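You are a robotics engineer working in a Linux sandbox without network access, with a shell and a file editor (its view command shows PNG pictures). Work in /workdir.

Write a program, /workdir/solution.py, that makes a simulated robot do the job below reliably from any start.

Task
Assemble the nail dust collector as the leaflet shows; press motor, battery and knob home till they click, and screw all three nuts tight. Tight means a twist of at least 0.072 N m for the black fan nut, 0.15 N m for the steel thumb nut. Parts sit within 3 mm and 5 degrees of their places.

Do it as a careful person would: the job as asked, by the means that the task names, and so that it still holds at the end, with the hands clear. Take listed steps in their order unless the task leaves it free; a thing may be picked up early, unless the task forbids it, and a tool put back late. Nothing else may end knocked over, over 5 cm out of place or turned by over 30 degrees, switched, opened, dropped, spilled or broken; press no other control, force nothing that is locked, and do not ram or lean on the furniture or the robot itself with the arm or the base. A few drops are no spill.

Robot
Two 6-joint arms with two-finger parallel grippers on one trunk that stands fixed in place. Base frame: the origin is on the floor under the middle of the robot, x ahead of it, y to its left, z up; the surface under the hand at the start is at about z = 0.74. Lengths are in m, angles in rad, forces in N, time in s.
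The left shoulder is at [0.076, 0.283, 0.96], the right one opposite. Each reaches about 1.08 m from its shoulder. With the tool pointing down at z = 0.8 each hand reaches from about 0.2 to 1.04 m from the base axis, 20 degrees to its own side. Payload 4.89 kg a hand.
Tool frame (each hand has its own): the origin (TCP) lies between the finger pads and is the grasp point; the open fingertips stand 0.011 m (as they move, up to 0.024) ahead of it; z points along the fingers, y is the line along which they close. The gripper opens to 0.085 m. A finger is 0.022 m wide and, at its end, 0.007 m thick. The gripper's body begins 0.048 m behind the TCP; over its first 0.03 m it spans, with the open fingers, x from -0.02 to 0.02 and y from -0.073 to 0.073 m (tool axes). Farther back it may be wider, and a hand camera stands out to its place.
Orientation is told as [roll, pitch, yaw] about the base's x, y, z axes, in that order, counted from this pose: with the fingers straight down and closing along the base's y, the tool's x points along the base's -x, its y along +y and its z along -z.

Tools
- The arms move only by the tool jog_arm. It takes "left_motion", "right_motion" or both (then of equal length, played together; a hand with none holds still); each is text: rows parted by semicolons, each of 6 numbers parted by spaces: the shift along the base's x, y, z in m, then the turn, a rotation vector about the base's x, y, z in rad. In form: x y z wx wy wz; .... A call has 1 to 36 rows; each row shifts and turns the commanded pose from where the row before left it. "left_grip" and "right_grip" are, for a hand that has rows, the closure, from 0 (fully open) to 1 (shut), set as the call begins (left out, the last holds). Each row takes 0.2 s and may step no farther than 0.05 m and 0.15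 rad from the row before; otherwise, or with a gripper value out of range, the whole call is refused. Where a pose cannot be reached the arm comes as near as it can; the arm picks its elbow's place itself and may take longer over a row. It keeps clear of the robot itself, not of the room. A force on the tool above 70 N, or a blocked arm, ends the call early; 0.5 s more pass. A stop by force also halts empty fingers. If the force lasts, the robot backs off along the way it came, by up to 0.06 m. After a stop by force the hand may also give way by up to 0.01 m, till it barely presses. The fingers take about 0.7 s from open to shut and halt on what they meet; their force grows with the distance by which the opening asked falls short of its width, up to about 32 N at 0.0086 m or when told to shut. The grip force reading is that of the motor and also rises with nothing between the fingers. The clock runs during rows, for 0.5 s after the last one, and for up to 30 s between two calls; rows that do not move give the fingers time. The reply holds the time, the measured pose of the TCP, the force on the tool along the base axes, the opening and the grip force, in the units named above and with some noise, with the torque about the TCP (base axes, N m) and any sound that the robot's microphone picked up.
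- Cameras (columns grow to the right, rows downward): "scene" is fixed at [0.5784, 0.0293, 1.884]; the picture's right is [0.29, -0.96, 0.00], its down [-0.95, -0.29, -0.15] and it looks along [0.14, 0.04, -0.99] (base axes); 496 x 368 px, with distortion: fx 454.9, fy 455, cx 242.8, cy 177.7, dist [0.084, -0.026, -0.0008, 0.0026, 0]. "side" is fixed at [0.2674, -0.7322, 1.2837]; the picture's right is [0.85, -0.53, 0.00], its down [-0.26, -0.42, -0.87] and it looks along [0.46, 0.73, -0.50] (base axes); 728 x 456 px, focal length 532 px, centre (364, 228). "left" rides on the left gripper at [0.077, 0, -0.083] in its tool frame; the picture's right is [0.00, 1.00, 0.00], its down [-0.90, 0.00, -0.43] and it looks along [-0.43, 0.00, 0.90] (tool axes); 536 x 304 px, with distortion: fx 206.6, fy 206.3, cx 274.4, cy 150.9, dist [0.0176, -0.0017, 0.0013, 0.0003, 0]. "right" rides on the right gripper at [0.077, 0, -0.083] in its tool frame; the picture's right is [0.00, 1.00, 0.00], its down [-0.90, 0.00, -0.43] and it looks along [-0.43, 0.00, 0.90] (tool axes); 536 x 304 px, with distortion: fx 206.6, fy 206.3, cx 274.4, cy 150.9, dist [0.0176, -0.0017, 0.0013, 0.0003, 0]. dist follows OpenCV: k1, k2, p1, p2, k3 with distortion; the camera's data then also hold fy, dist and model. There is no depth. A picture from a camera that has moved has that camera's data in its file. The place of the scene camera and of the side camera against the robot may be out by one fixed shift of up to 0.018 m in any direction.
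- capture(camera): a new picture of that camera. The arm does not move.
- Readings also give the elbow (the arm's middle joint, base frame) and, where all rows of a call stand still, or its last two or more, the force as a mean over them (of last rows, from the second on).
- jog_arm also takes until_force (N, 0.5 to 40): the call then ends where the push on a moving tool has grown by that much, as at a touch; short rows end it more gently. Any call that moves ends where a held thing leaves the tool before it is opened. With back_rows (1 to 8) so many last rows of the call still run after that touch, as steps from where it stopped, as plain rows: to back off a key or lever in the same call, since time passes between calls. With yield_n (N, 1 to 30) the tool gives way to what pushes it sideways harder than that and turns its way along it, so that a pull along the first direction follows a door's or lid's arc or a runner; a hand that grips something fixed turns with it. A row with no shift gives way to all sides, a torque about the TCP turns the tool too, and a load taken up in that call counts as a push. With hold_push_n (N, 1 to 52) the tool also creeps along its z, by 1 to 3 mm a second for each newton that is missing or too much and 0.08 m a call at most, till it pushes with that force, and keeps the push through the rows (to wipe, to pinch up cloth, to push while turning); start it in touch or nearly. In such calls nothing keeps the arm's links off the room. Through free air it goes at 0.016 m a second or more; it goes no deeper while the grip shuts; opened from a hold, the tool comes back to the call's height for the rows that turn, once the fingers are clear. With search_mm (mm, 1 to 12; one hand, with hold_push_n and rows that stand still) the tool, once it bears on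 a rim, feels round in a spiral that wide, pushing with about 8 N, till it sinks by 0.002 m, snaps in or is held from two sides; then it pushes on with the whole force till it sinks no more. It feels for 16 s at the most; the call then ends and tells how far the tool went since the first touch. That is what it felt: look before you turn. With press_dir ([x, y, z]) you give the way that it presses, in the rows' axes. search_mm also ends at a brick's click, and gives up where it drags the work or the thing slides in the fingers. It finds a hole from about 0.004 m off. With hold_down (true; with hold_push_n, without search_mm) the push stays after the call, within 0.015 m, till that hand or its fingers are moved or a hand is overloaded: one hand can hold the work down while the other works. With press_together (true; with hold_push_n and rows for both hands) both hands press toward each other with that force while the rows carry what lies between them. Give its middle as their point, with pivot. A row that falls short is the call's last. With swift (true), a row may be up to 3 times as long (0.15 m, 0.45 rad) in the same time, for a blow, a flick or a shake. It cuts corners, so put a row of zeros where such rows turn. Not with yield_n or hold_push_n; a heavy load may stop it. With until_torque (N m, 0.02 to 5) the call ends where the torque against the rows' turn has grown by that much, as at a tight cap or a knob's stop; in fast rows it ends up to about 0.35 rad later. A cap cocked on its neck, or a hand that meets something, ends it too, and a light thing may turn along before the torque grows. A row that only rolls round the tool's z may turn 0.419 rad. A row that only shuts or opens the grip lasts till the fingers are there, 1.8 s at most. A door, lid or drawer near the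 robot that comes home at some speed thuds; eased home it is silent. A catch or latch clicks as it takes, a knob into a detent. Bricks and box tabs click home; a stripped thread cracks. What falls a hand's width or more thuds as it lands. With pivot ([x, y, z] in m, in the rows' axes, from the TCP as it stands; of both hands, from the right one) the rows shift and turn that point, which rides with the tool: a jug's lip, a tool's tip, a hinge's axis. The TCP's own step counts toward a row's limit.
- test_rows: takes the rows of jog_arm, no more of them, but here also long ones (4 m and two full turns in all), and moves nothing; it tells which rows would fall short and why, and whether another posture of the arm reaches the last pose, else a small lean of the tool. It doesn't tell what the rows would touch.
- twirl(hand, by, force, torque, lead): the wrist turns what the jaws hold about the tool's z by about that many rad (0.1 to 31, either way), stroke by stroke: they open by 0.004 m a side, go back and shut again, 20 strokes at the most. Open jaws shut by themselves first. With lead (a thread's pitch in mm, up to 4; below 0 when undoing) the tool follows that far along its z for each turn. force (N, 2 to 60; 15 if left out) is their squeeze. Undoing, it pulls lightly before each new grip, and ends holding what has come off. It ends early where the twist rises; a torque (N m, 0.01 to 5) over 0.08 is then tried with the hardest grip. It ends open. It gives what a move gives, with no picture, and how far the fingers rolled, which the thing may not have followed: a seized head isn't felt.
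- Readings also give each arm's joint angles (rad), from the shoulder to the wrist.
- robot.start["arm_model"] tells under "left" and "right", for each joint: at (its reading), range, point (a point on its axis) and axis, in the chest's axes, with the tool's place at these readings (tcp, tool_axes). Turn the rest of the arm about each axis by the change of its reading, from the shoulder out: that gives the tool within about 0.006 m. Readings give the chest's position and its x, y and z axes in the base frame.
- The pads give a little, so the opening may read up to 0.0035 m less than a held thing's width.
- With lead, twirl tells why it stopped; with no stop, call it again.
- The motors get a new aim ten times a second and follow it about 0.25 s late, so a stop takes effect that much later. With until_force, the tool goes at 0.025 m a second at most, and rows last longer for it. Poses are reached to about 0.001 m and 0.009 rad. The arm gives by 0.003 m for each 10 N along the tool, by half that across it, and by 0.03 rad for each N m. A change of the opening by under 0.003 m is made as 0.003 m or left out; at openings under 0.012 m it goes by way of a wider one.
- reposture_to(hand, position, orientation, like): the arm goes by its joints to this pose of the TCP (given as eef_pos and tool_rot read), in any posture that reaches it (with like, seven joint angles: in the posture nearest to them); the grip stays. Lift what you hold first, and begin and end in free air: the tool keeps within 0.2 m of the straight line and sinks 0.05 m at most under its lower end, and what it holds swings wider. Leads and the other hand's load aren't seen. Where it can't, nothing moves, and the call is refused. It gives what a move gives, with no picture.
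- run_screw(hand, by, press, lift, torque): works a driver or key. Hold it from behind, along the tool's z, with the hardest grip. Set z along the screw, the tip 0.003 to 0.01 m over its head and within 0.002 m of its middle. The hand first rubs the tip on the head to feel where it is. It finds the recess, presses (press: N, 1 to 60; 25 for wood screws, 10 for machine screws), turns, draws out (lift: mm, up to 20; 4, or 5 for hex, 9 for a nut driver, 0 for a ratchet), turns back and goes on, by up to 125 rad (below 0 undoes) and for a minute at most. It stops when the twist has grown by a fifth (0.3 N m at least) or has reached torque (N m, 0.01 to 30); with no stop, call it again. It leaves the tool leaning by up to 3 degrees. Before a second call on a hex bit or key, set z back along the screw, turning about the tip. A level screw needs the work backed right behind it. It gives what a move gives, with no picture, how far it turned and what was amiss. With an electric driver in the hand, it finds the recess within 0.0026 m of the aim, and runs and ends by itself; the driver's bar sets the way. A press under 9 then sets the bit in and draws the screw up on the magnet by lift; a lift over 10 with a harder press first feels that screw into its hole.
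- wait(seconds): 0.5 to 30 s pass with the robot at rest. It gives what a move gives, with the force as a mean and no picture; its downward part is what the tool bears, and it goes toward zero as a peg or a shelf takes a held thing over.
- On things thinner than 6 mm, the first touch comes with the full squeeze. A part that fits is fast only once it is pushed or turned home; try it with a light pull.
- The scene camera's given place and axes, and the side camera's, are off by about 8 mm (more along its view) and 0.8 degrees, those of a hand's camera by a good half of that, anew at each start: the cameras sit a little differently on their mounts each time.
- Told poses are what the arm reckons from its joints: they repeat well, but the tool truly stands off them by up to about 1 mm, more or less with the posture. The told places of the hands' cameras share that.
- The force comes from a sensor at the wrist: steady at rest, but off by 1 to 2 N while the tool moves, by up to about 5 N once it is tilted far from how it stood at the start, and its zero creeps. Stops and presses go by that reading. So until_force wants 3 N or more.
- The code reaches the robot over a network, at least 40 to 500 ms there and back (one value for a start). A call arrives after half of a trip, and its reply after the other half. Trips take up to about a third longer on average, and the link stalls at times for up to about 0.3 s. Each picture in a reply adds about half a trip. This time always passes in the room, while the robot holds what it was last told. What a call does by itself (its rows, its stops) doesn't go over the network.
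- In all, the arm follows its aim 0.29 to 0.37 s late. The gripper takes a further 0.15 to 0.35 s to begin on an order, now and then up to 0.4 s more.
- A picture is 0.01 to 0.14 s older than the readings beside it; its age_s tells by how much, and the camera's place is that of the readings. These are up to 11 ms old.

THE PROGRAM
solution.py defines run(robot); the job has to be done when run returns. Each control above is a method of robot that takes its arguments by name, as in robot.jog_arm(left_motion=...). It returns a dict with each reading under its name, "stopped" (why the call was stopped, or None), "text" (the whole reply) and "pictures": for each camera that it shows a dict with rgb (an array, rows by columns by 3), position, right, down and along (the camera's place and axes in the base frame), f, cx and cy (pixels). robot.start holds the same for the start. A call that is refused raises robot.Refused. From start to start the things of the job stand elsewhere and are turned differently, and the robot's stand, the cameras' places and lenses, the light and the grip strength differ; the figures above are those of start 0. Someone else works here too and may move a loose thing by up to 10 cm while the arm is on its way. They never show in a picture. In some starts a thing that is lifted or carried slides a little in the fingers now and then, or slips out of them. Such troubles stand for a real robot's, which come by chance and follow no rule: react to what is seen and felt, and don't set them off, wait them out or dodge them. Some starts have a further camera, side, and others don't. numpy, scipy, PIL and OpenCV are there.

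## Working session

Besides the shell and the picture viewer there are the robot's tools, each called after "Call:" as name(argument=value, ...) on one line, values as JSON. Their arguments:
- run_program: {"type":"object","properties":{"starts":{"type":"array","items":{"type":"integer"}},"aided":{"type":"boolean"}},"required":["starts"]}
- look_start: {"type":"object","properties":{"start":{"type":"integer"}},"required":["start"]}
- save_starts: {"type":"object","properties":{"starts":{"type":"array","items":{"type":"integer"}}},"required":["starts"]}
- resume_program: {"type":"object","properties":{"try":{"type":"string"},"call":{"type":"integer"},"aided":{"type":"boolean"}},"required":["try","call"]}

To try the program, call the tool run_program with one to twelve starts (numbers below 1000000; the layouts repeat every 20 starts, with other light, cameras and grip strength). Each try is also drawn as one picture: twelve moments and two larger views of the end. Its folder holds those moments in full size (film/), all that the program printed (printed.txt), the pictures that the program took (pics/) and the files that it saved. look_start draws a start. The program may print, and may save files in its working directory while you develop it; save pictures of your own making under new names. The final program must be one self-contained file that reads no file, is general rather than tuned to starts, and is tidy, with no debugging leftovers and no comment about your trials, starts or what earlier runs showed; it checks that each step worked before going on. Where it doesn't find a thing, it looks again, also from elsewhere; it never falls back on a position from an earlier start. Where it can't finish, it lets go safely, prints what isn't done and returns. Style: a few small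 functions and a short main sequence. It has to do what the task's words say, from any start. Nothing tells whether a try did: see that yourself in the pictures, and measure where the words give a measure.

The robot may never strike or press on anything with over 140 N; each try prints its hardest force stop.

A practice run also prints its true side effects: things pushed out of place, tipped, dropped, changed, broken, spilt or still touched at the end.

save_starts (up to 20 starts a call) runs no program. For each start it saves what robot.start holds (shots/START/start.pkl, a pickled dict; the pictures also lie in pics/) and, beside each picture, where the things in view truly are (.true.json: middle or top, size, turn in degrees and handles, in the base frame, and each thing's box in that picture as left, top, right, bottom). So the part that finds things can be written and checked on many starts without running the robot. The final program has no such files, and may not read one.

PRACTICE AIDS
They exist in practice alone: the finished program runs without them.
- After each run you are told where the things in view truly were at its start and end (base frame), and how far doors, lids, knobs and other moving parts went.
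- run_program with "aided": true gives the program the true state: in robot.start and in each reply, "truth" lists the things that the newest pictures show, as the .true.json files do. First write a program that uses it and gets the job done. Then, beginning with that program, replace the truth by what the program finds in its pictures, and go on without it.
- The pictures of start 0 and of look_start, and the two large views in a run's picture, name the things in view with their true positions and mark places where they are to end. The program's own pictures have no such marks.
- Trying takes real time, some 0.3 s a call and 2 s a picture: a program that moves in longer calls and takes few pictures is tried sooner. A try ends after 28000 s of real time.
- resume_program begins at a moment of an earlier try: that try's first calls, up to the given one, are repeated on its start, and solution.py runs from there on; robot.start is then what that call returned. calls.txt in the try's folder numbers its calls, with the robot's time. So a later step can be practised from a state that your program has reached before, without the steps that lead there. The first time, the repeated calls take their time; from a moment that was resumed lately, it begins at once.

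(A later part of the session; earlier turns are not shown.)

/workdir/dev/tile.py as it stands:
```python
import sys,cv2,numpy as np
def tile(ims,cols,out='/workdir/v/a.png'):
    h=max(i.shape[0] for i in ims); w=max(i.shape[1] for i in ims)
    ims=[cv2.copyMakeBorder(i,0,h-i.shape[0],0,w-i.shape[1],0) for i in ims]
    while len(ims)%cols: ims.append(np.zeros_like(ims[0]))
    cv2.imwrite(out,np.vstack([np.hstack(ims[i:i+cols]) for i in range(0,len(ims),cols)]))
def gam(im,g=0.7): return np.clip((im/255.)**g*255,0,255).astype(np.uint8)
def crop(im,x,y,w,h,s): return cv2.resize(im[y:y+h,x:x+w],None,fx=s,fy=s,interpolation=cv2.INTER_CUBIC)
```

```bash
cd /workdir && cat dev/exp_common.py dev/exp2.py dev/lib.py mk py
```

```text
import pickle, os, time
LOG=[]; LAST=[None]
class Spy:
    def __init__(s,r): s.r=r
    def __getattr__(s,k): return getattr(s.r,k)
    def capture(s,**kw): LAST[0]=s.r.capture(**kw); return LAST[0]
_look=Hand.look
def look(self):
    v=_look(self); n=len(LOG); LOG.append(0)
    pickle.dump(dict(rgb=v.rgb,told=(v.told.p,v.told.R),f=v.f,centre=v.centre,dist=v.dist,opening=v.opening,side=self.side,mount=(self.mount.p,self.mount.R),time=self.reply['time_s']),open('view%03d.pkl'%n,'wb')); v.n=n
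    return v
Hand.look=look
np.set_printoptions(suppress=True,precision=1,linewidth=170)
def fmt(p): return '%s y%.1f t%.1f'%(p.p*1e3,np.degrees(p.yaw),np.degrees(p.tilt))
def show(h,tag):
    r=h.reply; extra=[l for l in r['text'].split('\n') if not any(k in l for k in ('time_s','_eef_pos','_tool_rot','_wrist_','_grip_width','_finger_force','joint','_elbow','chest','mean force'))]
    print(' ',tag,r['time_s'],h.pose.p*1e3,'F',h.force,'T',np.round(np.array(r[h.side+'_wrist_torque'])*100),'w %.1f'%(h.opening*1e3),'|',' / '.join(extra)[:330],flush=True)
NAMES={'fan motor':'motor','fan impeller':'impeller','black fan nut':'fan_nut','pleated filter':'filter','copper grille':'grille','steel thumb nut':'thumb_nut','battery pack':'battery','wrist pad':'pad','speed knob':'knob','dust collector housing':'housing'}
def truth(r):
    T={}
    for t in r['truth']:
        if t['name'] in NAMES: T.setdefault(NAMES[t['name']],[]).append(upright(*t['centre'][:2],t['foot_top_z'][0],np.radians(t['yaw'])))
    return T
FLAT=np.array([.01,.01,.001,1e-3,1e-3,.2]); HELD=np.array([.002,.002,.002,.03,.03,.03])
def calibrate(h,H):
    c=H([0,0,.06]); views=[]
    h.go(Pose(np.array([c[0]-.1,c[1]+.1*h.sign,1.0]),DOWN))
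    for off,d,yaw,pitch in (((0,.08),.22,0,.1),((0,-.08),.22,0,.1),((0,0),.2,-1.4,0),((0,0),.2,0,-.45),((0,0),.2,1.4,.3),((.02,0),.17,0,.44)):
        views.append(h.look_at(c+[off[0],off[1]*h.sign,0],d,yaw,pitch))
    H=fit(views,HOUSING,H,[.01,.01,.0005,.002,.002,.1],reaches=(14,12,10,8,6,4,3,2,2,2),eye=h)
    print(h.side,'housing',fmt(H),'match %.2f'%edge_match(views,HOUSING,H),'mount',h.mount.p*1e3,turn_of(h.mount.R)*1e3)
    return H
def park(h): h.go(Pose(np.r_[h.pose.p[:2],max(h.pose.p[2],.95)],h.aim.R),Pose(np.array([.45,.4*h.sign,1.02]),DOWN),opening=OPEN)
def pick(h,name,P,axis,grip_z,width,extra=.016,yaws=None):
    S=SHAPES[name]; top=S.corners[:,2].max(); c=P([0,0,top/2])
    h.go(Pose(np.r_[h.pose.p[:2],max(h.pose.p[2],.92)],h.aim.R),Pose(c+[0,0,.16],DOWN),opening=OPEN)
    d=.15 if name not in('filter','grille') else .19
    views=[h.look_at(c,d+.01,0,-.35),h.look_at(c,d,0,.3)]
    P=min(truth(LAST[0])[name],key=lambda q:np.linalg.norm(q.p-P.p))
    if edge_match(views,S,fit(views,S,P,FLAT))<.3 or np.linalg.norm(P.p[:2]-c[:2])>.02: c=P([0,0,top/2]); h.go(h.aim.moved(Z*.05)); views=[h.look_at(c,d+.01,0,-.35),h.look_at(c,d,0,.3)]
    P=fit(views,S,P,FLAT); print(name,'seen',fmt(P),'match %.2f'%edge_match(views,S,P))
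    yaw=wrap(P.yaw+axis[0],axis[1]) if axis else 0
    g=Pose(P([0,0,grip_z+tip_reach(width)]),facing(yaw))
    h.go(g.moved(Z*.05),opening=width+extra); h.go(g.moved(Z*.004),step=.01); h.go(g,step=.002); show(h,'down')
    h.set_opening(0); show(h,'shut')
    inh=h.pose.inverse()@P; v=h.look(); Q=fit([v],S,P,HELD); print('  held0',v.n,fmt(Pose(np.zeros(3),DOWN)@v.tool.inverse()@Q),'expected',fmt(Pose(np.zeros(3),DOWN)@inh),'%.2f'%edge_match([v],S,Q))
    h.go(h.aim.moved(Z*.02),Pose(np.r_[h.aim.p[:2],.93],h.aim.R),step=.02); show(h,'lift')
    return inh
def hover(h,name,inh,H,local,period,clear,HS=HOUSING,yaw0=0.):
    S=SHAPES[name]
    def goal(H,inh):
        T=H@local
        cand=[(T@upright(0,0,0,k*period))@inh.inverse() for k in range(round(2*np.pi/period))] if period else [Pose(T.p,turn(Z*yaw0)@(Pose(0,facing(0)).R@inh.R))@inh.inverse()]
        return min(cand,key=lambda g:abs(heading(g.R)-yaw0))
    g=goal(H,inh)
    h.go(Pose(np.r_[g.p[:2],.93],g.R),g.moved(Z*clear),step=.03)
    v=h.look(); Q=fit([v],S,v.tool@inh,HELD); H2=fit([v],HS,H,[.003,.003,1e-4,1e-4,1e-4,.02],reaches=(4,3,2,2))
    print('  held1',v.n,fmt(Pose(np.zeros(3),DOWN)@v.tool.inverse()@Q),'%.2f'%edge_match([v],S,Q),'housing',fmt(H2),'%.2f'%edge_match([v],HS,H2))
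    return goal(H,inh)
def descend(h,g,start,force=5,beyond=.003):
    h.go(g.moved(Z*(start+.005)),step=.01); h.go(g.moved(Z*start),step=.002)
    h.go(g.moved(-Z*beyond),step=.0015,until_force=force,rest=0); show(h,'descend (rel %s)'%((h.pose.p-g.p)*1e3))
def press(h,g,f,n=10,**kw):
    h.jog([STILL]*n,hold_push_n=f,**kw); show(h,'press %s %s (rel %s)'%(f,kw,(h.pose.p-g.p)*1e3))
def release(h,w):
    h.set_opening(w); show(h,'open'); h.go(h.aim.moved(Z*.03),Pose(np.r_[h.aim.p[:2],.92],h.aim.R),step=.015)
def check(h,name,T):
    S=SHAPES[name]; c=T([0,0,.02]); h.go(h.aim,opening=OPEN)
    views=[h.look_at(c,.19,0,.1),h.look_at(c,.19,0,.44)]
    Q=fit(views,S,T,[.005,.005,.01,.05,.05,.1]); print(name,'check',views[0].n,fmt(T.inverse()@Q),'%.2f'%edge_match(views,S,Q))

def twirl(h,**kw):
    h.read(h.robot.twirl(hand=h.side,**kw)); h.aim=h.pose; show(h,'twirl %s'%kw)

_read=Hand.read
def read(self,r):
    _read(self,r)
    if r.get('heard'): print('   HEARD',r['time_s'],repr(r['heard']),flush=True)
    elif 'heard' in r['text']: print('   HEARDTEXT',r['time_s'],list(r.keys()))
Hand.read=read
def roll(h,by,step=.4,**kw):
    n=math.ceil(abs(by)/step); ax=h.aim.R[:,2]
    return h.jog([np.r_[0,0,0,ax*by/n]]*n,**kw)
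def manual(h,w,lim=2.5,tq=.05):
    p0=h.pose.p.copy(); tot=0
    for k in range(12):
        y0=heading(h.pose.R)
        ok=roll(h,y0+lim,until_torque=tq); tot+=y0-heading(h.pose.R); show(h,'stroke %d tot %.1f'%(k,tot))
        if not ok: return
        h.jog([STILL]*2,w+.008); roll(h,-(lim-heading(h.aim.R)))
        h.go(Pose(p0-Z*(.0008*tot/2/np.pi+.0005),facing(lim)),rest=0); h.jog([STILL]*3,0); show(h,'  regrip')
def curve(h,w,n,step):
    h.set_opening(w+.008); roll(h,-(1.5-heading(h.aim.R))); h.set_opening(0); out=[]
    for k in range(n):
        h.jog([np.r_[0,0,0,h.aim.R[:,2]*step],STILL,STILL]); out.append((round(heading(h.pose.R),2),h.reply[h.side+'_wrist_torque'][2],round(h.force[2],1)))
    print('curve',out)
def run(robot):
    robot=Spy(robot)
    L,R=Hand(robot,'left'),Hand(robot,'right'); T=truth(robot.start); x=round(T['housing'][0].p[0]*1000)
    if x==606:
        park(R); H=calibrate(L,T['housing'][0])
        inh=pick(L,'motor',T['motor'][0],(0,np.pi/2),.008,.038)
        loc=upright(-.042,0,.007); g=hover(L,'motor',inh,H,loc,np.pi/2,.07)
        descend(L,g,.012); press(L,g,15); press(L,g,30); L.go(L.aim.moved(Z*.008),step=.001,until_force=3); release(L,.046)
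        inh=pick(L,'impeller',T['impeller'][0],None,.014,.025)
        loc=upright(-.042,0,.0165); g=hover(L,'impeller',inh,H,loc,0,.07)
        descend(L,g,.038); release(L,.034)
        inh=pick(L,'fan_nut',T['fan_nut'][0],None,.003,.02)
        loc=upright(-.042,0,.0425); g=hover(L,'fan_nut',inh,H,loc,0,.05,yaw0=2.4)
        descend(L,g,.014,beyond=.008); press(L,g,4); manual(L,.02); curve(L,.02,36,.08)
    elif x==629:
        park(L); HR=calibrate(R,T['housing'][0])
        inh=pick(R,'grille',T['grille'][0],(0,np.pi),.022,.0145)
        loc=upright(-.042,0,.070); g=hover(R,'grille',inh,HR,loc,np.pi,.045,yaw0=1.5)
        descend(R,g,.033); release(R,.026)
        for s,P in zip((-1,1),T['thumb_nut']):
            inh=pick(R,'thumb_nut',P,None,.003,.024)
            loc=upright(-.042,s*.073,.090); g=hover(R,'thumb_nut',inh,HR,loc,0,.04,yaw0=2.4)
            descend(R,g,.014,beyond=.003); press(R,g,4); manual(R,.024)
            if s>0: twirl(R,by=6,lead=0.8,torque=0.2); print(R.reply['text'][-300:])
            curve(R,.024,30 if s<0 else 14,.08 if s<0 else .02); release(R,.036)
    else:
        park(L); HR=calibrate(R,T['housing'][0])
        P=T['battery'][0]
        inh=pick(R,'battery',P,(np.pi/2,np.pi),.033,.038)
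        loc=upright(.0724,.0236,.040); g=hover(R,'battery',inh,HR,loc,np.pi,.05)
        print('battery rel yaw',np.degrees((HR.inverse()@g@inh).yaw))
        descend(R,g,.033,force=8,beyond=.002)
        for f in (5,10,15,20,30): press(R,g,f)
        release(R,.046); check(R,'battery',HR@loc)
        park(R); H=calibrate(L,HR)
        inh=pick(L,'motor',T['motor'][0],(0,np.pi/2),.008,.038)
        loc=upright(-.042+.0015,0.001,.007); g=hover(L,'motor',inh,H,loc,np.pi/2,.07)
        descend(L,g,.012); press(L,g,6); press(L,g,15,search_mm=4); press(L,g,30); release(L,.046)
        inh=pick(L,'impeller',T['impeller'][0],None,.014,.025)
        loc=upright(-.042+(.001 if x==600 else .002),0,.0165); g=hover(L,'impeller',inh,H,loc,0,.07)
        descend(L,g,.038); press(L,g,5,search_mm=4); release(L,.034)
        inh=pick(L,'knob',T['knob'][0],None,.005,.026)
        loc=upright(.0721,-.0549+(.001 if x==600 else .002),.070); g=hover(L,'knob',inh,H,loc,0,.04)
        descend(L,g,.014); press(L,g,12,search_mm=4); press(L,g,25); release(L,.034); check(L,'knob',H@loc)
import glob,pickle,sys
for _f in sorted(glob.glob('/workdir/src/[0-2]*.py')): exec(compile(open(_f).read(),_f,'exec'))
from tile import *
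class E:
    def __init__(s,x=np.zeros(6)): s.mount=Pose(x[:3].copy(),turn(x[3:6]))
def draw(v,shape,pose,s=4,half=None,col=(0,0,255)):
    idx=shape.visible(pose.inverse()(v.pose.p)); px=v.project(pose(shape.points[idx]))
    allp=v.project(pose(shape.corners)); c=(allp.min(0)+allp.max(0))/2
    if half is None: half=int((allp.max(0)-allp.min(0)).max()/2+8)
    x0,y0=(c-half).astype(int); 
    Mx=np.float32([[s,0,-x0*s],[0,s,-y0*s]]); im=cv2.warpAffine(gam(v.rgb[:,:,::-1]),Mx,(int(2*half*s),)*2,flags=cv2.INTER_CUBIC)
    for p in px: cv2.circle(im,tuple((((p-[x0,y0])*s)*16).astype(int).tolist()),12,col,-1,cv2.LINE_AA,4)
    return im
def drawn(v,shape,pose,size=330):
    allp=v.project(pose(shape.corners)); half=min(200,int((allp.max(0)-allp.min(0)).max()/2+8))
    return cv2.resize(draw(v,shape,pose,size/2/half,half),(size,size))
for _f in sorted(glob.glob('/workdir/src/3*.py')): exec(compile(open(_f).read(),_f,'exec'))
np.set_printoptions(suppress=True,precision=1,linewidth=170)
def fmt(p): return '%s y%.1f t%.1f'%(p.p*1e3,np.degrees(p.yaw),np.degrees(p.tilt))
def LV(run,n,eye=None):
    d=pickle.load(open(f'/workdir/runs/{run}/view{n:03d}.pkl','rb')); p,R=d['told']
    if eye is None: eye=E(); eye.mount=Pose(*d['mount'])
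    v=View(dict(rgb=d['rgb'],position=p,right=R[:,0],down=R[:,1],along=R[:,2],f=d['f'][0],fy=d['f'][1],cx=d['centre'][0],cy=d['centre'][1],dist=d['dist']),eye,opening=d['opening'])
    v.tool=v.told@CAMERA.inverse(); v.side=d['side']; v.n=n
    for solid in finger_solids(v.opening): cv2.fillConvexPoly(v.free,cv2.convexHull(v.project(v.tool(solid)).astype(np.int32)),0)
    v.free=cv2.erode(v.free,np.ones((5,5),np.uint8),borderValue=0)
    return v
def ortho(v,pose,z,w,h,s):
    Xg,Yg=np.meshgrid((np.arange(w)-w/2)*s,(h/2-np.arange(h))*s)
    return v.sample(v.rgb[:,:,::-1].copy(),v.project(pose(np.stack([Xg,Yg,0*Xg+z],-1).reshape(-1,3))).reshape(h,w,2))
#!/bin/bash
cd /workdir; cat src/[0-3]*.py dev/exp_common.py "$@" > solution.py; python3 -m py_compile solution.py
#!/bin/bash
PYTHONPATH=$PYTHONPATH:/workdir/dev:/workdir exec python3 "$@"
```

```bash
cd /workdir && cat runs/009_start11/printed.txt | cut -c1-330; echo ------; cat runs/009_start16/printed.txt | cut -c1-330
```

```text
right housing [600.1 -29.6 740. ] y-87.9 t0.0 match 0.74 mount [-0.6 -5.1 -4.6] [0.9 1.8 4.9]
battery seen [ 377.9 -266.5  738.8] y-3.4 t0.0 match 0.61
  down 44.2 [ 378.  -266.4  794.3] F [ 0.  -0.6  0.7] T [9. 2. 3.] w 54.4 | 
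  shut 46.7 [ 378.  -266.5  794.3] F [ 0.1 -0.5  0.6] T [5. 4. 2.] w 38.0 | 
  held0 8 [  1.5   0.3 -56.4] y-90.0 t0.9 expected [ -0.2   0.1 -55.5] y-90.2 t0.2 0.73
  lift 50.1 [ 377.5 -266.7  930.4] F [ 0.7  0.  -1.6] T [ 2. 11. -3.] w 38.0 | 
  held1 9 [  1.3  -0.2 -56.7] y-90.2 t1.5 0.75 housing [600.3 -29.7 740. ] y-87.8 t0.0 0.65
battery rel yaw -2.3160173825334445e-16
  descend (rel [0.6 0.3 9.9]) 62.9 [ 626.9 -100.9  845.4] F [1.7 0.3 0.8] T [0. 7. 3.] w 38.0 | stopped in row 20 (right hand): the force on the tool changed by as much as was asked; the commanded pose now lies on the row's line, as far along as the tool got
  press 5 {} (rel [ 0.6  0.7 10. ]) 66.0 [ 626.9 -100.5  845.5] F [3.7 1.2 2.8] T [5. 8. 1.] w 38.0 | 
  press 10 {} (rel [0.6 0.8 9.6]) 69.0 [ 626.9 -100.4  845.1] F [2.1 0.4 9.1] T [ 2.  8. -1.] w 38.0 | 
  press 15 {} (rel [0.6 0.6 8.4]) 72.1 [ 626.9 -100.6  843.9] F [ 1.   0.2 13.1] T [-1.  9.  0.] w 38.0 | 
   HEARD 75.1 'snap'
  press 20 {} (rel [ 0.8  0.7 -1.4]) 75.1 [ 627.1 -100.5  834.1] F [-1.  -1.  18.4] T [ 5. 12.  3.] w 38.0 | heard: snap
  press 30 {} (rel [ 0.8  0.7 -1.4]) 78.2 [ 627.1 -100.5  834.1] F [-3.8 -2.7 29.8] T [11. 30. -1.] w 38.0 | 
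  open 81.7 [ 627.1 -100.5  834.1] F [ 0.  -0.3  0.5] T [6. 3. 2.] w 46.4 | 
battery check 10 [-0.3  0.5 -1.6] y-0.3 t0.7 0.71
left housing [600.3 -29.6 738.8] y-87.9 t0.1 match 0.70 mount [ 2.5 -5.1 -8.5] [-2.   4.1  8.7]
motor seen [546.3 352.5 747.6] y-89.9 t0.0 match 0.60
  down 133.9 [546.3 352.4 778.2] F [ 0.4 -1.  -0.7] T [13.  5.  3.] w 54.4 | 
  shut 136.4 [546.4 352.3 778.1] F [ 0.4 -1.8 -0.7] T [20.  3.  1.] w 38.0 | 
  held0 20 [ -0.5  -0.1 -29.7] y-90.7 t1.3 expected [ -0.3   0.3 -30.5] y-90.1 t0.3 0.58
  lift 140.0 [546.4 352.2 929.6] F [ 0.7  0.1 -2.4] T [ 0.  9. -1.] w 38.0 | 
  held1 21 [ -0.8  -0.1 -29.5] y-90.4 t0.9 0.68 housing [599.8 -29.2 738.9] y-87.9 t0.1 0.60
  descend (rel [-0.   0.2  4.4]) 151.7 [599.8  10.8 780.8] F [-0.3  0.2 -0.4] T [11.  3.  2.] w 38.0 | stopped in row 8 (left hand): the force on the tool changed by as much as was asked; the commanded pose now lies on the row's line, as far along as the tool got
  press 6 {} (rel [-0.1  0.4  4.2]) 154.7 [599.7  11.  780.6] F [-1.4  0.9  4.3] T [4. 1. 0.] w 38.0 | 
  press 15 {'search_mm': 4} (rel [-3.3  0.6  2. ]) 163.7 [596.5  11.2 778.4] F [ 1.2 -0.3  0. ] T [ 3. 15.  0.] w 38.0 | the left tool went since the first touch: [-0.0032, 0.0003, -0.0022] / stopped in row 10 (left hand): it sank and bears again, or is held from two sides; the commanded pose is now the measured one
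   HEARD 166.7 'snap'
  press 30 {} (rel [-2.8  0.9 -0.1]) 166.7 [597.   11.5 776.3] F [-6.8  5.1 27.7] T [ 7. 19.  1.] w 38.0 | heard: snap
  open 169.8 [596.9  11.5 776.3] F [ 0.5  0.2 -1.4] T [-2.  6.  0.] w 46.0 | 
impeller seen [690.4 186.2 747.4] y11.2 t0.0 match 0.58
  down 186.8 [691.  185.8 784.2] F [ 0.8 -0.6 -1.6] T [ 9. 11.  2.] w 40.8 | 
  shut 189.2 [691.  185.8 784.4] F [ 0.8 -0.9 -1. ] T [14. 12.  2.] w 26.0 | 
  held0 24 [ -0.7  -0.1 -36.2] y11.0 t0.6 expected [ -0.6   0.4 -37. ] y11.0 t0.1 0.56
  lift 192.9 [690.  186.6 929.9] F [ 0.  -0.6 -1.8] T [8. 0. 0.] w 26.0 | 
  held1 25 [ -0.8  -0.  -36.3] y11.0 t0.8 0.51 housing [601.5 -29.9 738.8] y-87.4 t0.1 0.44
  descend (rel [-0.3  0.5 26.8]) 203.5 [599.   11.4 819.2] F [ 0.6 -0.6 -0.5] T [8. 8. 4.] w 26.0 | stopped in row 11 (left hand): the force on the tool changed by as much as was asked; the commanded pose now lies on the row's line, as far along as the tool got
  press 5 {'search_mm': 4} (rel [-2.5  0.7  0. ]) 210.3 [596.8  11.6 792.4] F [ 0.4 -0.5 -0.2] T [9. 7. 4.] w 26.0 | the left tool went since the first touch: [-0.002, 0.0002, -0.0269] / stopped in row 10 (left hand): it sank and bears again, or is held from two sides; the commanded pose is now the measured one
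  open 212.6 [596.8  11.6 792.4] F [ 0.5 -0.6 -0.5] T [8. 6. 3.] w 34.4 | 
knob seen [570.9 183.1 746.7] y154.5 t0.0 match 0.55
  down 229.9 [571.  183.  775.7] F [ 0.2 -0.2 -0.8] T [4. 4. 3.] w 42.4 | 
  shut 232.1 [571.  183.  775.6] F [ 0.  -0.4 -0.5] T [6. 0. 2.] w 25.6 | 
  held0 28 [  0.8  -0.3 -29.4] y154.4 t2.4 expected [ -0.1   0.1 -28.9] y154.4 t0.2 0.69
  lift 235.8 [571.2 183.1 930. ] F [ 0.3 -0.8 -1.7] T [10.  4.  0.] w 25.6 | 
  held1 29 [  0.7  -0.3 -29.4] y154.4 t2.0 0.68 housing [598.9 -30.8 738.9] y-87.4 t0.1 0.52
  descend (rel [ 0.1 -0.2 10.4]) 245.8 [ 549.1 -104.   847.9] F [ 0.5 -1.1  0.1] T [12. 12.  1.] w 25.6 | stopped in row 6 (left hand): the force on the tool changed by as much as was asked; the commanded pose now lies on the row's line, as far along as the tool got
  press 12 {'search_mm': 4} (rel [-1.2 -0.7  1.4]) 251.8 [ 547.8 -104.5  838.9] F [ 0.  -0.6  1.6] T [7. 4. 3.] w 25.6 | the left tool went since the first touch: [-0.0011, -0.0004, -0.009] / stopped in row 10 (left hand): it sank and bears again, or is held from two sides; the commanded pose is now the measured one
   HEARD 254.8 'snap'
  press 25 {} (rel [-1.3 -0.8 -0.2]) 254.8 [ 547.7 -104.6  837.3] F [-3.9  3.4 23.3] T [22. 18.  1.] w 25.6 | heard: snap
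  open 257.5 [ 547.7 -104.5  837.3] F [ 0.5 -0.4 -0.5] T [4. 7. 3.] w 34.8 | 
knob check 30 [ 1.6 -0.5 -2.9] y0.3 t1.6 0.53
------
right housing [633.6 -26.3 739.6] y-95.1 t0.2 match 0.72 mount [-3.6  2.2 -3.1] [-4.8  6.2 -1.8]
battery seen [ 381.3 -251.9  738.5] y169.6 t0.0 match 0.57
  down 38.9 [ 382.  -252.   793.8] F [-0.1  0.   0.1] T [ 0. -2. -1.] w 54.3 | 
  shut 41.2 [ 381.9 -252.   793.8] F [-0.1  0.   0. ] T [ 1. -5.  0.] w 38.0 | 
  held0 8 [  1.3   0.6 -56.5] y90.3 t1.2 expected [  0.    0.7 -55.3] y90.3 t0.1 0.72
  lift 44.2 [ 381.1 -251.9  929.8] F [ 0.4 -0.1 -2.3] T [ 2.  5. -1.] w 38.0 | 
  held1 9 [  1.4   0.6 -56.6] y90.3 t1.0 0.69 housing [633.4 -26.5 739.5] y-95.3 t0.2 0.54
battery rel yaw 180.0
  descend (rel [0.2 1.1 9.4]) 56.2 [650.6 -99.9 844.5] F [ 2.4  2.1 -2.5] T [ 16. -13.   0.] w 38.0 | stopped in row 21 (right hand): the force on the tool changed by as much as was asked; the commanded pose now lies on the row's line, as far along as the tool got
  press 5 {} (rel [0.2 1.  9.3]) 59.1 [ 650.6 -100.   844.4] F [1.1 2.  4. ] T [14. -9. -2.] w 38.0 | 
  press 10 {} (rel [0.2 1.  9.2]) 62.0 [ 650.6 -100.   844.3] F [-0.1  1.8  7.9] T [ 5. -8. -1.] w 38.0 | 
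  press 15 {} (rel [0.1 1.1 7.7]) 64.9 [650.5 -99.9 842.8] F [-1.4  1.2 12.5] T [ 2. -6. -2.] w 38.0 | 
   HEARD 67.8 'snap'
  press 20 {} (rel [ 0.7  1.2 -1.6]) 67.8 [651.1 -99.8 833.5] F [-2.   0.4 17.6] T [ 2. 14.  4.] w 38.0 | heard: snap
  press 30 {} (rel [ 0.9  1.2 -2.4]) 70.7 [651.3 -99.8 832.7] F [-5.3 -1.6 27.9] T [8. 5. 3.] w 38.0 | 
  open 73.6 [651.3 -99.8 832.9] F [-0.3 -0.6  0. ] T [10. -4.  1.] w 46.4 | 
battery check 10 [-0.  -0.4 -1.4] y-0.2 t1.3 0.72
left housing [634. -26. 740.] y-95.1 t0.1 match 0.71 mount [ 0.5 -1.1 -5.8] [-1.8 -2.1  1. ]
motor seen [539.5 397.3 748.5] y-142.2 t0.0 match 0.64
  down 121.8 [539.2 397.2 779. ] F [ 0.6 -0.1  0.6] T [ 0. 10.  4.] w 54.3 | 
  shut 123.9 [539.2 397.1 779.2] F [0.5 0.2 0.2] T [-2.  8.  4.] w 38.0 | 
  held0 20 [ -0.2   0.4 -28.9] y-179.5 t0.9 expected [  0.3   0.  -30.7] y-179.9 t0.1 0.60
  lift 127.2 [539.2 397.1 930. ] F [ 0.2  0.1 -1.5] T [0. 4. 2.] w 38.0 | 
  held1 21 [  0.5   0.3 -30. ] y-179.9 t1.5 0.67 housing [634.1 -25.8 740.1] y-95.1 t0.1 0.62
  descend (rel [0.4 0.9 4.1]) 138.6 [638.6  15.3 781.7] F [0.7 1.1 0.4] T [-5. 16.  5.] w 38.0 | stopped in row 9 (left hand): the force on the tool changed by as much as was asked; the commanded pose now lies on the row's line, as far along as the tool got
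  press 6 {} (rel [-0.2  1.1  2.8]) 141.4 [638.   15.5 780.4] F [-3.1  3.7  4.9] T [-2. 13.  2.] w 38.0 | 
  press 15 {'search_mm': 4} (rel [-4.   0.9  1.8]) 149.7 [634.2  15.3 779.4] F [-0.2 -0.4  2.1] T [0. 5. 3.] w 38.0 | the left tool went since the first touch: [-0.004, -0.0001, -0.001] / stopped in row 10 (left hand): it sank and bears again, or is held from two sides; the commanded pose is now the measured one
   HEARD 152.6 'snap'
  press 30 {} (rel [-3.5  1.  -2.5]) 152.6 [634.7  15.4 775.1] F [-6.5  4.3 27.4] T [-7. 16.  4.] w 38.0 | heard: snap
  open 155.3 [634.7  15.4 775.1] F [0.1 0.2 0.4] T [-2.  1.  3.] w 46.0 | 
impeller seen [674.8 180.  748.4] y168.4 t0.0 match 0.54
  down 171.3 [674.9 179.6 785.1] F [-0.2  0.4  0.4] T [-4. -2.  4.] w 41.2 | 
  shut 173.4 [674.9 179.5 785.2] F [-0.1  0.3  0.6] T [-3.  0.  4.] w 26.0 | 
  held0 24 [ -0.6   0.3 -35.6] y168.1 t0.4 expected [ -0.1   0.5 -36.8] y168.6 t0.1 0.54
  lift 176.7 [674.5 179.7 930.3] F [ 0.4  0.7 -0.4] T [-10.   4.   0.] w 26.0 | 
  held1 25 [ -0.3   0.1 -36.5] y168.0 t1.5 0.53 housing [634.8 -26.6 740.3] y-94.4 t0.1 0.42
  descend (rel [ 0.5 -0.2 27.2]) 186.3 [638.2  13.2 820.5] F [ 0.6 -0.3  0.7] T [4. 6. 4.] w 26.0 | stopped in row 11 (left hand): the force on the tool changed by as much as was asked; the commanded pose now lies on the row's line, as far along as the tool got
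  press 5 {'search_mm': 4} (rel [-2.8  2.1  0.2]) 194.2 [634.9  15.5 793.5] F [0.6 0.  1.3] T [0. 4. 3.] w 26.0 | the left tool went since the first touch: [-0.0032, 0.0023, -0.027] / stopped in row 10 (left hand): it sank and bears again, or is held from two sides; the commanded pose is now the measured one
  open 196.1 [634.9  15.5 793.5] F [0.5 0.2 0.5] T [-1.  6.  4.] w 34.8 | 
knob seen [576.4 186.4 747.2] y25.2 t0.0 match 0.49
  down 212.8 [576.9 186.3 775.4] F [0.1 0.2 0.8] T [-2.  3.  2.] w 42.0 | 
  shut 214.8 [576.9 186.3 775.3] F [ 0.5 -0.2  0.4] T [ 5. 10.  2.] w 25.6 | 
  held0 28 [  0.1   0.3 -27.9] y25.4 t0.9 expected [ -0.5   0.2 -28.1] y25.4 t0.1 0.61
  lift 218.1 [576.6 186.3 929.7] F [ 0.6  0.1 -0.6] T [-1.  7.  1.] w 25.6 | 
  held1 29 [  0.7   0.4 -28.8] y25.3 t2.3 0.69 housing [631.4 -26.5 740.1] y-94.5 t0.1 0.47
  descend (rel [ 0.6 -0.1 10.3]) 227.3 [575.8 -93.2 848.4] F [ 0.  -0.2  0.8] T [4. 0. 4.] w 25.6 | stopped in row 7 (left hand): the force on the tool changed by as much as was asked; the commanded pose now lies on the row's line, as far along as the tool got
  press 12 {'search_mm': 4} (rel [-3.5 -0.6  0.3]) 232.8 [571.7 -93.7 838.4] F [-0.5 -0.2  2.2] T [-2.  2.  4.] w 25.6 | the left tool went since the first touch: [-0.0038, -0.0005, -0.0099] / stopped in row 10 (left hand): it sank and bears again, or is held from two sides; the commanded pose is now the measured one
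   HEARD 235.7 'snap'
  press 25 {} (rel [-3.1 -1.  -4.1]) 235.7 [572.1 -94.1 834. ] F [-4.4  4.4 25.7] T [16. 24.  7.] w 25.6 | heard: snap
  open 238.2 [572.1 -94.1 834. ] F [0.6 0.2 0. ] T [-5.  9.  3.] w 34.8 | 
knob check 30 [  1.    0.5 -11.3] y-0.1 t0.8 0.50
```

```bash
cd /workdir && cat runs/009_start10/printed.txt | cut -c1-900; echo; grep -n "HEARD" runs/009_start2/printed.txt; ls runs runs/009_start10
```

```text
right housing [628.8 -17.8 739.2] y-92.7 t0.1 match 0.76 mount [-2.7 -0.3  5.1] [-7.2  2.5 -5.9]
grille seen [ 662.9 -250.5  746.9] y-90.1 t0.0 match 0.63
  down 34.7 [ 662.4 -250.3  793.4] F [-0.4 -0.3  0.6] T [ 4. -5.  2.] w 29.9 | 
  shut 36.8 [ 662.5 -250.3  793.4] F [-0.2 -0.7  0.5] T [12. -9.  0.] w 13.9 | 
  held0 8 [  0.1   0.6 -46.2] y-179.9 t0.7 expected [ -0.1  -0.6 -46.5] y180.0 t0.3 0.55
  lift 39.6 [ 663.1 -250.4  929.7] F [-0.1  0.1 -1.4] T [-2. -1.  0.] w 13.9 | 
  held1 9 [  0.9  -0.2 -46.7] y-179.8 t0.3 0.52 housing [628.8 -18.4 739.3] y-92.6 t0.1 0.40
  descend (rel [ 0.4  0.3 -0.2]) 51.4 [630.8  24.6 855.5] F [-0.2 -0.2  0.1] T [10. -8.  3.] w 13.9 | stopped in row 24 (right hand): the force on the tool changed by as much as was asked; the commanded pose now lies on the row's line, as far along as the tool got
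  open 53.3 [630.8  24.6 855.5] F [0.  0.  0.2] T [ 0. -1.  1.] w 26.4 | 
thumb_nut seen [ 452.8 -456.1  739.3] y-171.2 t0.0 match 0.53
  down 69.1 [ 452.4 -455.9  765.8] F [ 0.2 -0.3  0.6] T [5. 2. 0.] w 39.7 | 
  shut 71.0 [ 452.3 -456.   765.8] F [0.  0.  0.3] T [ 2. -1.  1.] w 24.1 | 
  held0 12 [  1.5   0.3 -27.3] y-171.2 t2.3 expected [  0.5  -0.3 -26.5] y-171.4 t0.4 0.50
  lift 74.2 [ 452.4 -456.5  930.3] F [-0.3  0.1 -0.6] T [-1. -6. -1.] w 24.1 | 
  held1 13 [  0.4   0.3 -26.2] y-171.4 t2.0 0.72 housing [628.7 -17.7 739.2] y-92.8 t0.1 0.33
  descend (rel [-0.5 -0.2  4.4]) 85.1 [557.6  26.7 860.3] F [-0.6  0.2  0.8] T [ 1. -3.  0.] w 24.1 | stopped in row 10 (right hand): the force on the tool changed by as much as was asked; the commanded pose now lies on the row's line, as far along as the tool got
  press 4 {} (rel [-0.5 -0.2  4.4]) 87.8 [557.6  26.7 860.3] F [-3.4 -0.4  3.5] T [-1.  2.  3.] w 24.1 | 
  stroke 0 tot 4.9 91.6 [558.   27.1 859.6] F [-0.3 -0.3  2.3] T [19.  2.  3.] w 24.1 | 
    regrip 99.4 [558.3  26.4 859.1] F [0.1 0.3 0.4] T [ 0. -1. -2.] w 24.1 | 
  stroke 1 tot 9.9 103.5 [558.2  27.1 858.3] F [0.3 3.4 0.3] T [ 7. -6.  2.] w 24.1 | 
    regrip 111.2 [557.8  26.8 858.2] F [-0.3 -0.3 -0.3] T [ 3. -3.  1.] w 23.5 | 
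  stroke 2 tot 14.9 115.4 [557.9  27.2 857.4] F [-0.1 -0.2  0. ] T [ 1. -7. -2.] w 23.5 | 
    regrip 124.3 [557.6  26.9 857.1] F [0.  0.5 0.6] T [1. 0. 1.] w 23.5 | 
  stroke 3 tot 19.9 128.5 [557.8  27.  856.6] F [ 0.4  0.3 -1.7] T [ 1. -1.  2.] w 23.5 | 
    regrip 137.0 [557.6  26.7 857.6] F [0.6 0.5 0.2] T [11. -1. -1.] w 24.1 | 
  stroke 4 tot 24.9 141.9 [557.7  27.  857.1] F [ 0.3 -0.1 -0.2] T [3. 0. 1.] w 24.1 | 
    regrip 149.7 [557.8  26.6 856.4] F [-0.1 -0.1  0. ] T [ 5. -4.  1.] w 24.1 | 
  stroke 5 tot 29.9 154.7 [557.3  26.5 855.5] F [ 0.2  0.1 -2.8] T [ 5.  1. -1.] w 24.1 | 
    regrip 163.2 [557.3  26.2 855.3] F [-0.6 -0.8  0.5] T [1. 0. 0.] w 23.5 | 
  stroke 6 tot 34.9 167.7 [557.4  26.8 855. ] F [-0.5  0.   0.1] T [ -4. -17.  -1.] w 23.5 | 
    regrip 175.3 [557.6  26.6 855.6] F [-0.5 -1.1  0. ] T [4. 2. 0.] w 24.1 | 
  stroke 7 tot 37.7 178.9 [558.2  26.3 855.4] F [ 2.9 -0.8 -0.3] T [-3.  5. -2.] w 24.1 | stopped in row 9 (right hand): the torque grew by the amount asked; the commanded pose is now the measured one
curve [(1.42, 0.03, np.float64(0.2)), (1.34, 0.05, np.float64(-0.1)), (1.26, 0.08, np.float64(0.1)), (1.18, 0.15, np.float64(0.1)), (1.11, 0.17, np.float64(-0.4)), (1.03, 0.17, np.float64(-0.3)), (0.95, 0.18, np.float64(-0.4)), (0.86, 0.09, np.float64(-0.2)), (0.78, 0.07, np.float64(-0.6)), (0.7, 0.15, np.float64(-0.4)), (0.63, 0.17, np.float64(-0.1)), (0.55, 0.16, np.float64(-0.3)), (0.46, 0.18, np.float64(-0.3)), (0.39, 0.13, np.float64(-0.1)), (0.31, 0.1, np.float64(-0.1)), (0.23, 0.19, np.float64(-0.1)), (0.14, 0.17, np.float64(-0.2)), (0.06, 0.14, np.float64(-0.4)), (-0.02, 0.06, np.float64(0.1)), (-0.1, 0.08, np.float64(1.0)), (-0.17, 0.16, np.float64(-0.1)), (-0.26, 0.16, np.float64(0.8)), (-0.33, 0.14, np.float64(0.1)), (-0.41, 0.12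, np.float64(0.6)), (-0.49, 0.1, np.float64(0.1)), (-0.57, 0.19, np.float64(-0.2)), (-0.65, 0.19, np.float64(-0.3)), (-0.73, 0.13, np.float64(0.4)), (
  open 227.1 [556.8  26.9 855.4] F [ 0.3  0.  -0.2] T [ 1.  3. -1.] w 35.7 | 
thumb_nut seen [ 547.6 -252.2  746.9] y-168.7 t0.0 match 0.54
  down 242.0 [ 547.9 -252.4  773.6] F [ 0.2 -0.1  0.3] T [3. 2. 0.] w 40.3 | 
  shut 244.2 [ 547.8 -252.4  773.6] F [-0.1 -0.2  0.5] T [ 3. -1.  0.] w 24.1 | 
  held0 16 [  0.9   0.5 -27.4] y-168.6 t1.3 expected [ -0.1   0.3 -26.7] y-168.7 t0.3 0.52
  lift 247.2 [ 547.7 -252.5  929.8] F [ 0.4  0.  -0.7] T [2. 5. 0.] w 24.1 | 
  held1 17 [ -0.5   0.3 -26. ] y-168.7 t1.6 0.71 housing [628.1 -18.3 739.2] y-92.4 t0.1 0.57
  descend (rel [-0.2  0.5  8.7]) 257.5 [703.7  21.5 864.5] F [-0.3 -0.1  0.8] T [0. 6. 1.] w 24.1 | stopped in row 6 (right hand): the force on the tool changed by as much as was asked; the commanded pose now lies on the row's line, as far along as the tool got
  press 4 {} (rel [-0.6  0.4  8.2]) 260.3 [703.3  21.4 864. ] F [-0.8 -0.4  3.1] T [2. 3. 2.] w 24.1 | 
  stroke 0 tot 4.9 263.6 [703.3  21.3 862.7] F [-2.6 -2.5 -0.6] T [-7.  9.  0.] w 24.1 | 
    regrip 271.4 [703.7  20.7 861.9] F [-0.8 -2.1  0.5] T [-2. 10. -2.] w 24.1 | 
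  stroke 1 tot 9.9 277.6 [703.6  21.3 861.4] F [ 0.   0.1 -1.8] T [ 1.  0. -3.] w 24.1 | 
    regrip 286.1 [703.6  21.  861.2] F [-0.3 -1.3  0.5] T [-3.  7. -1.] w 23.5 | 
  stroke 2 tot 10.3 287.3 [703.5  21.  861.2] F [-0.2 -1.  -0.2] T [ 3.  3. -1.] w 23.5 | stopped in row 3 (right hand): the torque grew by the amount asked; the commanded pose is now the measured one
  twirl {'by': 6, 'lead': 0.8, 'torque': 0.2} 306.7 [703.6  20.9 860.7] F [0.4 0.2 0.6] T [-1.  6.  0.] w 36.0 | fingers rolled: 6.004 / strokes: 3
.01, 0.06, 0.0]
right_grip_width: 0.036
right_finger_force: 0.0
right_joint angles: [0.429, 0.805, 0.0, 1.164, 1.972, 1.574, 1.216]
right_elbow: [0.3359, -0.2859, 1.2541]
chest position: [0.0, 0.0, 0.96]
chest axes: [[1.0, 0.0, 0.0], [0.0, 1.0, 0.0], [0.0, 0.0, 1.0]]
fingers rolled: 6.004
strokes: 3
curve [(1.48, 0.03, np.float64(0.1)), (1.46, 0.02, np.float64(0.0)), (1.45, 0.02, np.float64(0.3)), (1.42, 0.01, np.float64(-0.2)), (1.41, 0.01, np.float64(0.0)), (1.39, 0.02, np.float64(0.1)), (1.36, 0.02, np.float64(-0.2)), (1.34, 0.02, np.float64(-0.4)), (1.33, 0.03, np.float64(0.0)), (1.3, 0.02, np.float64(0.2)), (1.29, 0.02, np.float64(0.1)), (1.27, 0.01, np.float64(-0.1)), (1.24, 0.02, np.float64(-0.1)), (1.23, 0.0, np.float64(-0.3))]
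  open 333.4 [702.9  20.8 860.5] F [0.5 0.4 0.2] T [-6.  6. -1.] w 36.0 | 

10:   HEARD 60.4 'snap'
runs:
002_start2
003_start2
004_start2
005_start2
006_start2
007_start2
008_start10
008_start2
009_start10
009_start11
009_start16
009_start2

runs/009_start10:
calls.txt
film
film.png
pics
printed.txt
solution.py
view000.pkl
view001.pkl
view002.pkl
view003.pkl
view004.pkl
view005.pkl
view006.pkl
view007.pkl
view008.pkl
view009.pkl
view010.pkl
view011.pkl
view012.pkl
view013.pkl
view014.pkl
view015.pkl
view016.pkl
view017.pkl
```

```bash
cd /workdir && cat dev/tile.py dev/truths.py; grep -h "finger_force" -r runs/009_start10/calls.txt | head -3; head -20 runs/009_start10/calls.txt | cut -c1-250; ls shots/5/pics; cat shots/5/pics/000_right.true.json | head -c 1500
```

```text
import sys,cv2,numpy as np
def tile(ims,cols,out='/workdir/v/a.png'):
    h=max(i.shape[0] for i in ims); w=max(i.shape[1] for i in ims)
    ims=[cv2.copyMakeBorder(i,0,h-i.shape[0],0,w-i.shape[1],0) for i in ims]
    while len(ims)%cols: ims.append(np.zeros_like(ims[0]))
    cv2.imwrite(out,np.vstack([np.hstack(ims[i:i+cols]) for i in range(0,len(ims),cols)]))
def gam(im,g=0.7): return np.clip((im/255.)**g*255,0,255).astype(np.uint8)
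def crop(im,x,y,w,h,s): return cv2.resize(im[y:y+h,x:x+w],None,fx=s,fy=s,interpolation=cv2.INTER_CUBIC)
import json,glob
from collections import defaultdict
T=defaultdict(list)
for s in range(20):
    seen={}
    for f in glob.glob(f'shots/{s}/pics/*.true.json'):
        for t in json.load(open(f))['things']:
            seen[(t['name'],tuple(t['centre']))]=t
    for (n,c),t in sorted(seen.items()):
        T[n].append((s,t))
for n,l in T.items():
    print(n,set(tuple(t['size']) for s,t in l), set(k for s,t in l for k in t))
    print('  '+' | '.join(f"{s}: {t['centre'][0]:.3f} {t['centre'][1]:.3f} {t['centre'][2]:.3f} y{t['yaw']:.0f}"+(f" T{t['tilt']}" if t['tilt'] else '') for s,t in l))
1 2.1 s jog_arm
2 3.7 s jog_arm
3 5.4 s jog_arm
4 5.6 s capture
5 7.4 s jog_arm
6 7.5 s capture
7 10.8 s jog_arm
8 10.9 s capture
9 14.2 s jog_arm
10 14.3 s capture
11 17.8 s jog_arm
12 17.9 s capture
13 21.1 s jog_arm
14 21.3 s capture
15 24.1 s jog_arm
16 25.6 s jog_arm
17 25.8 s capture
18 27.8 s jog_arm
19 27.9 s capture
20 31.4 s jog_arm
000_left.json
000_left.png
000_left.true.json
000_right.json
000_right.png
000_right.true.json
000_scene.json
000_scene.png
000_scene.true.json
000_side.json
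000_side.png
000_side.true.json
{"time_s": 0.0, "things": [{"name": "dust collector housing", "centre": [0.672, 0.056, 0.79], "size": [0.224, 0.164, 0.1], "yaw": -91.0, "tilt": 0, "foot_top_z": [0.74, 0.84], "box": [326, 128, 494, 235]}, {"name": "fan impeller", "centre": [0.71, 0.284, 0.761], "size": [0.104, 0.104, 0.026], "yaw": 2.0, "tilt": 0, "foot_top_z": [0.748, 0.774], "box": [470, 164, 535, 211]}, {"name": "pleated filter", "centre": [0.773, 0.447, 0.76], "size": [0.124, 0.124, 0.024], "yaw": 49.0, "tilt": 0, "foot_top_z": [0.748, 0.772], "box": [520, 198, 551, 246]}, {"name": "copper grille", "centre": [0.713, -0.2, 0.764], "size": [0.14, 0.164, 0.033], "yaw": -90.0, "tilt": 0, "foot_top_z": [0.748, 0.781], "box": [220, 150, 295, 223]}, {"name": "wrist pad", "centre": [0.747, -0.385, 0.762], "size": [0.056, 0.096, 0.029], "yaw": 144.0, "tilt": 10, "foot_top_z": [0.739, 0.786], "box": [146, 180, 180, 211]}, {"name": "fan motor", "centre": [0.623, 0.435, 0.77], "size": [0.038, 0.038, 0.045], "yaw": -76.0, "tilt": 0, "foot_top_z": [0.748, 0.793]}, {"name": "black fan nut", "centre": [0.593, 0.211, 0.755], "size": [0.02, 0.02, 0.014], "yaw": -99.0, "tilt": 0, "foot_top_z": [0.748, 0.762], "box": [481, 127, 500, 140]}, {"name": "steel thumb nut", "centre": [0.421, -0.249, 0.747], "size": [0.024, 0.024, 0.013], "yaw": 55.0, "tilt": 0, "foot_top_z": [0.74, 0.753], "box": [211, 11, 229, 32]}, {"name": "steel thumb nut", "centre": [0.535, -0.233, 0.751], "size": [0.024, 0.024, 0.013], "yaw": -76.0, "tilt": 
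```

```bash
cd /workdir && cat > /tmp/m.py <<'E'
from tile import *
ims=[]
for s in (5,9,15):
    for c in ('left','right'):
        ims.append(cv2.resize(cv2.imread(f'/workdir/shots/{s}/pics/000_{c}.png'),None,fx=1.5,fy=1.5,interpolation=cv2.INTER_CUBIC))
tile(ims,2)
E
./py /tmp/m.py
```

```text
(no output)
```

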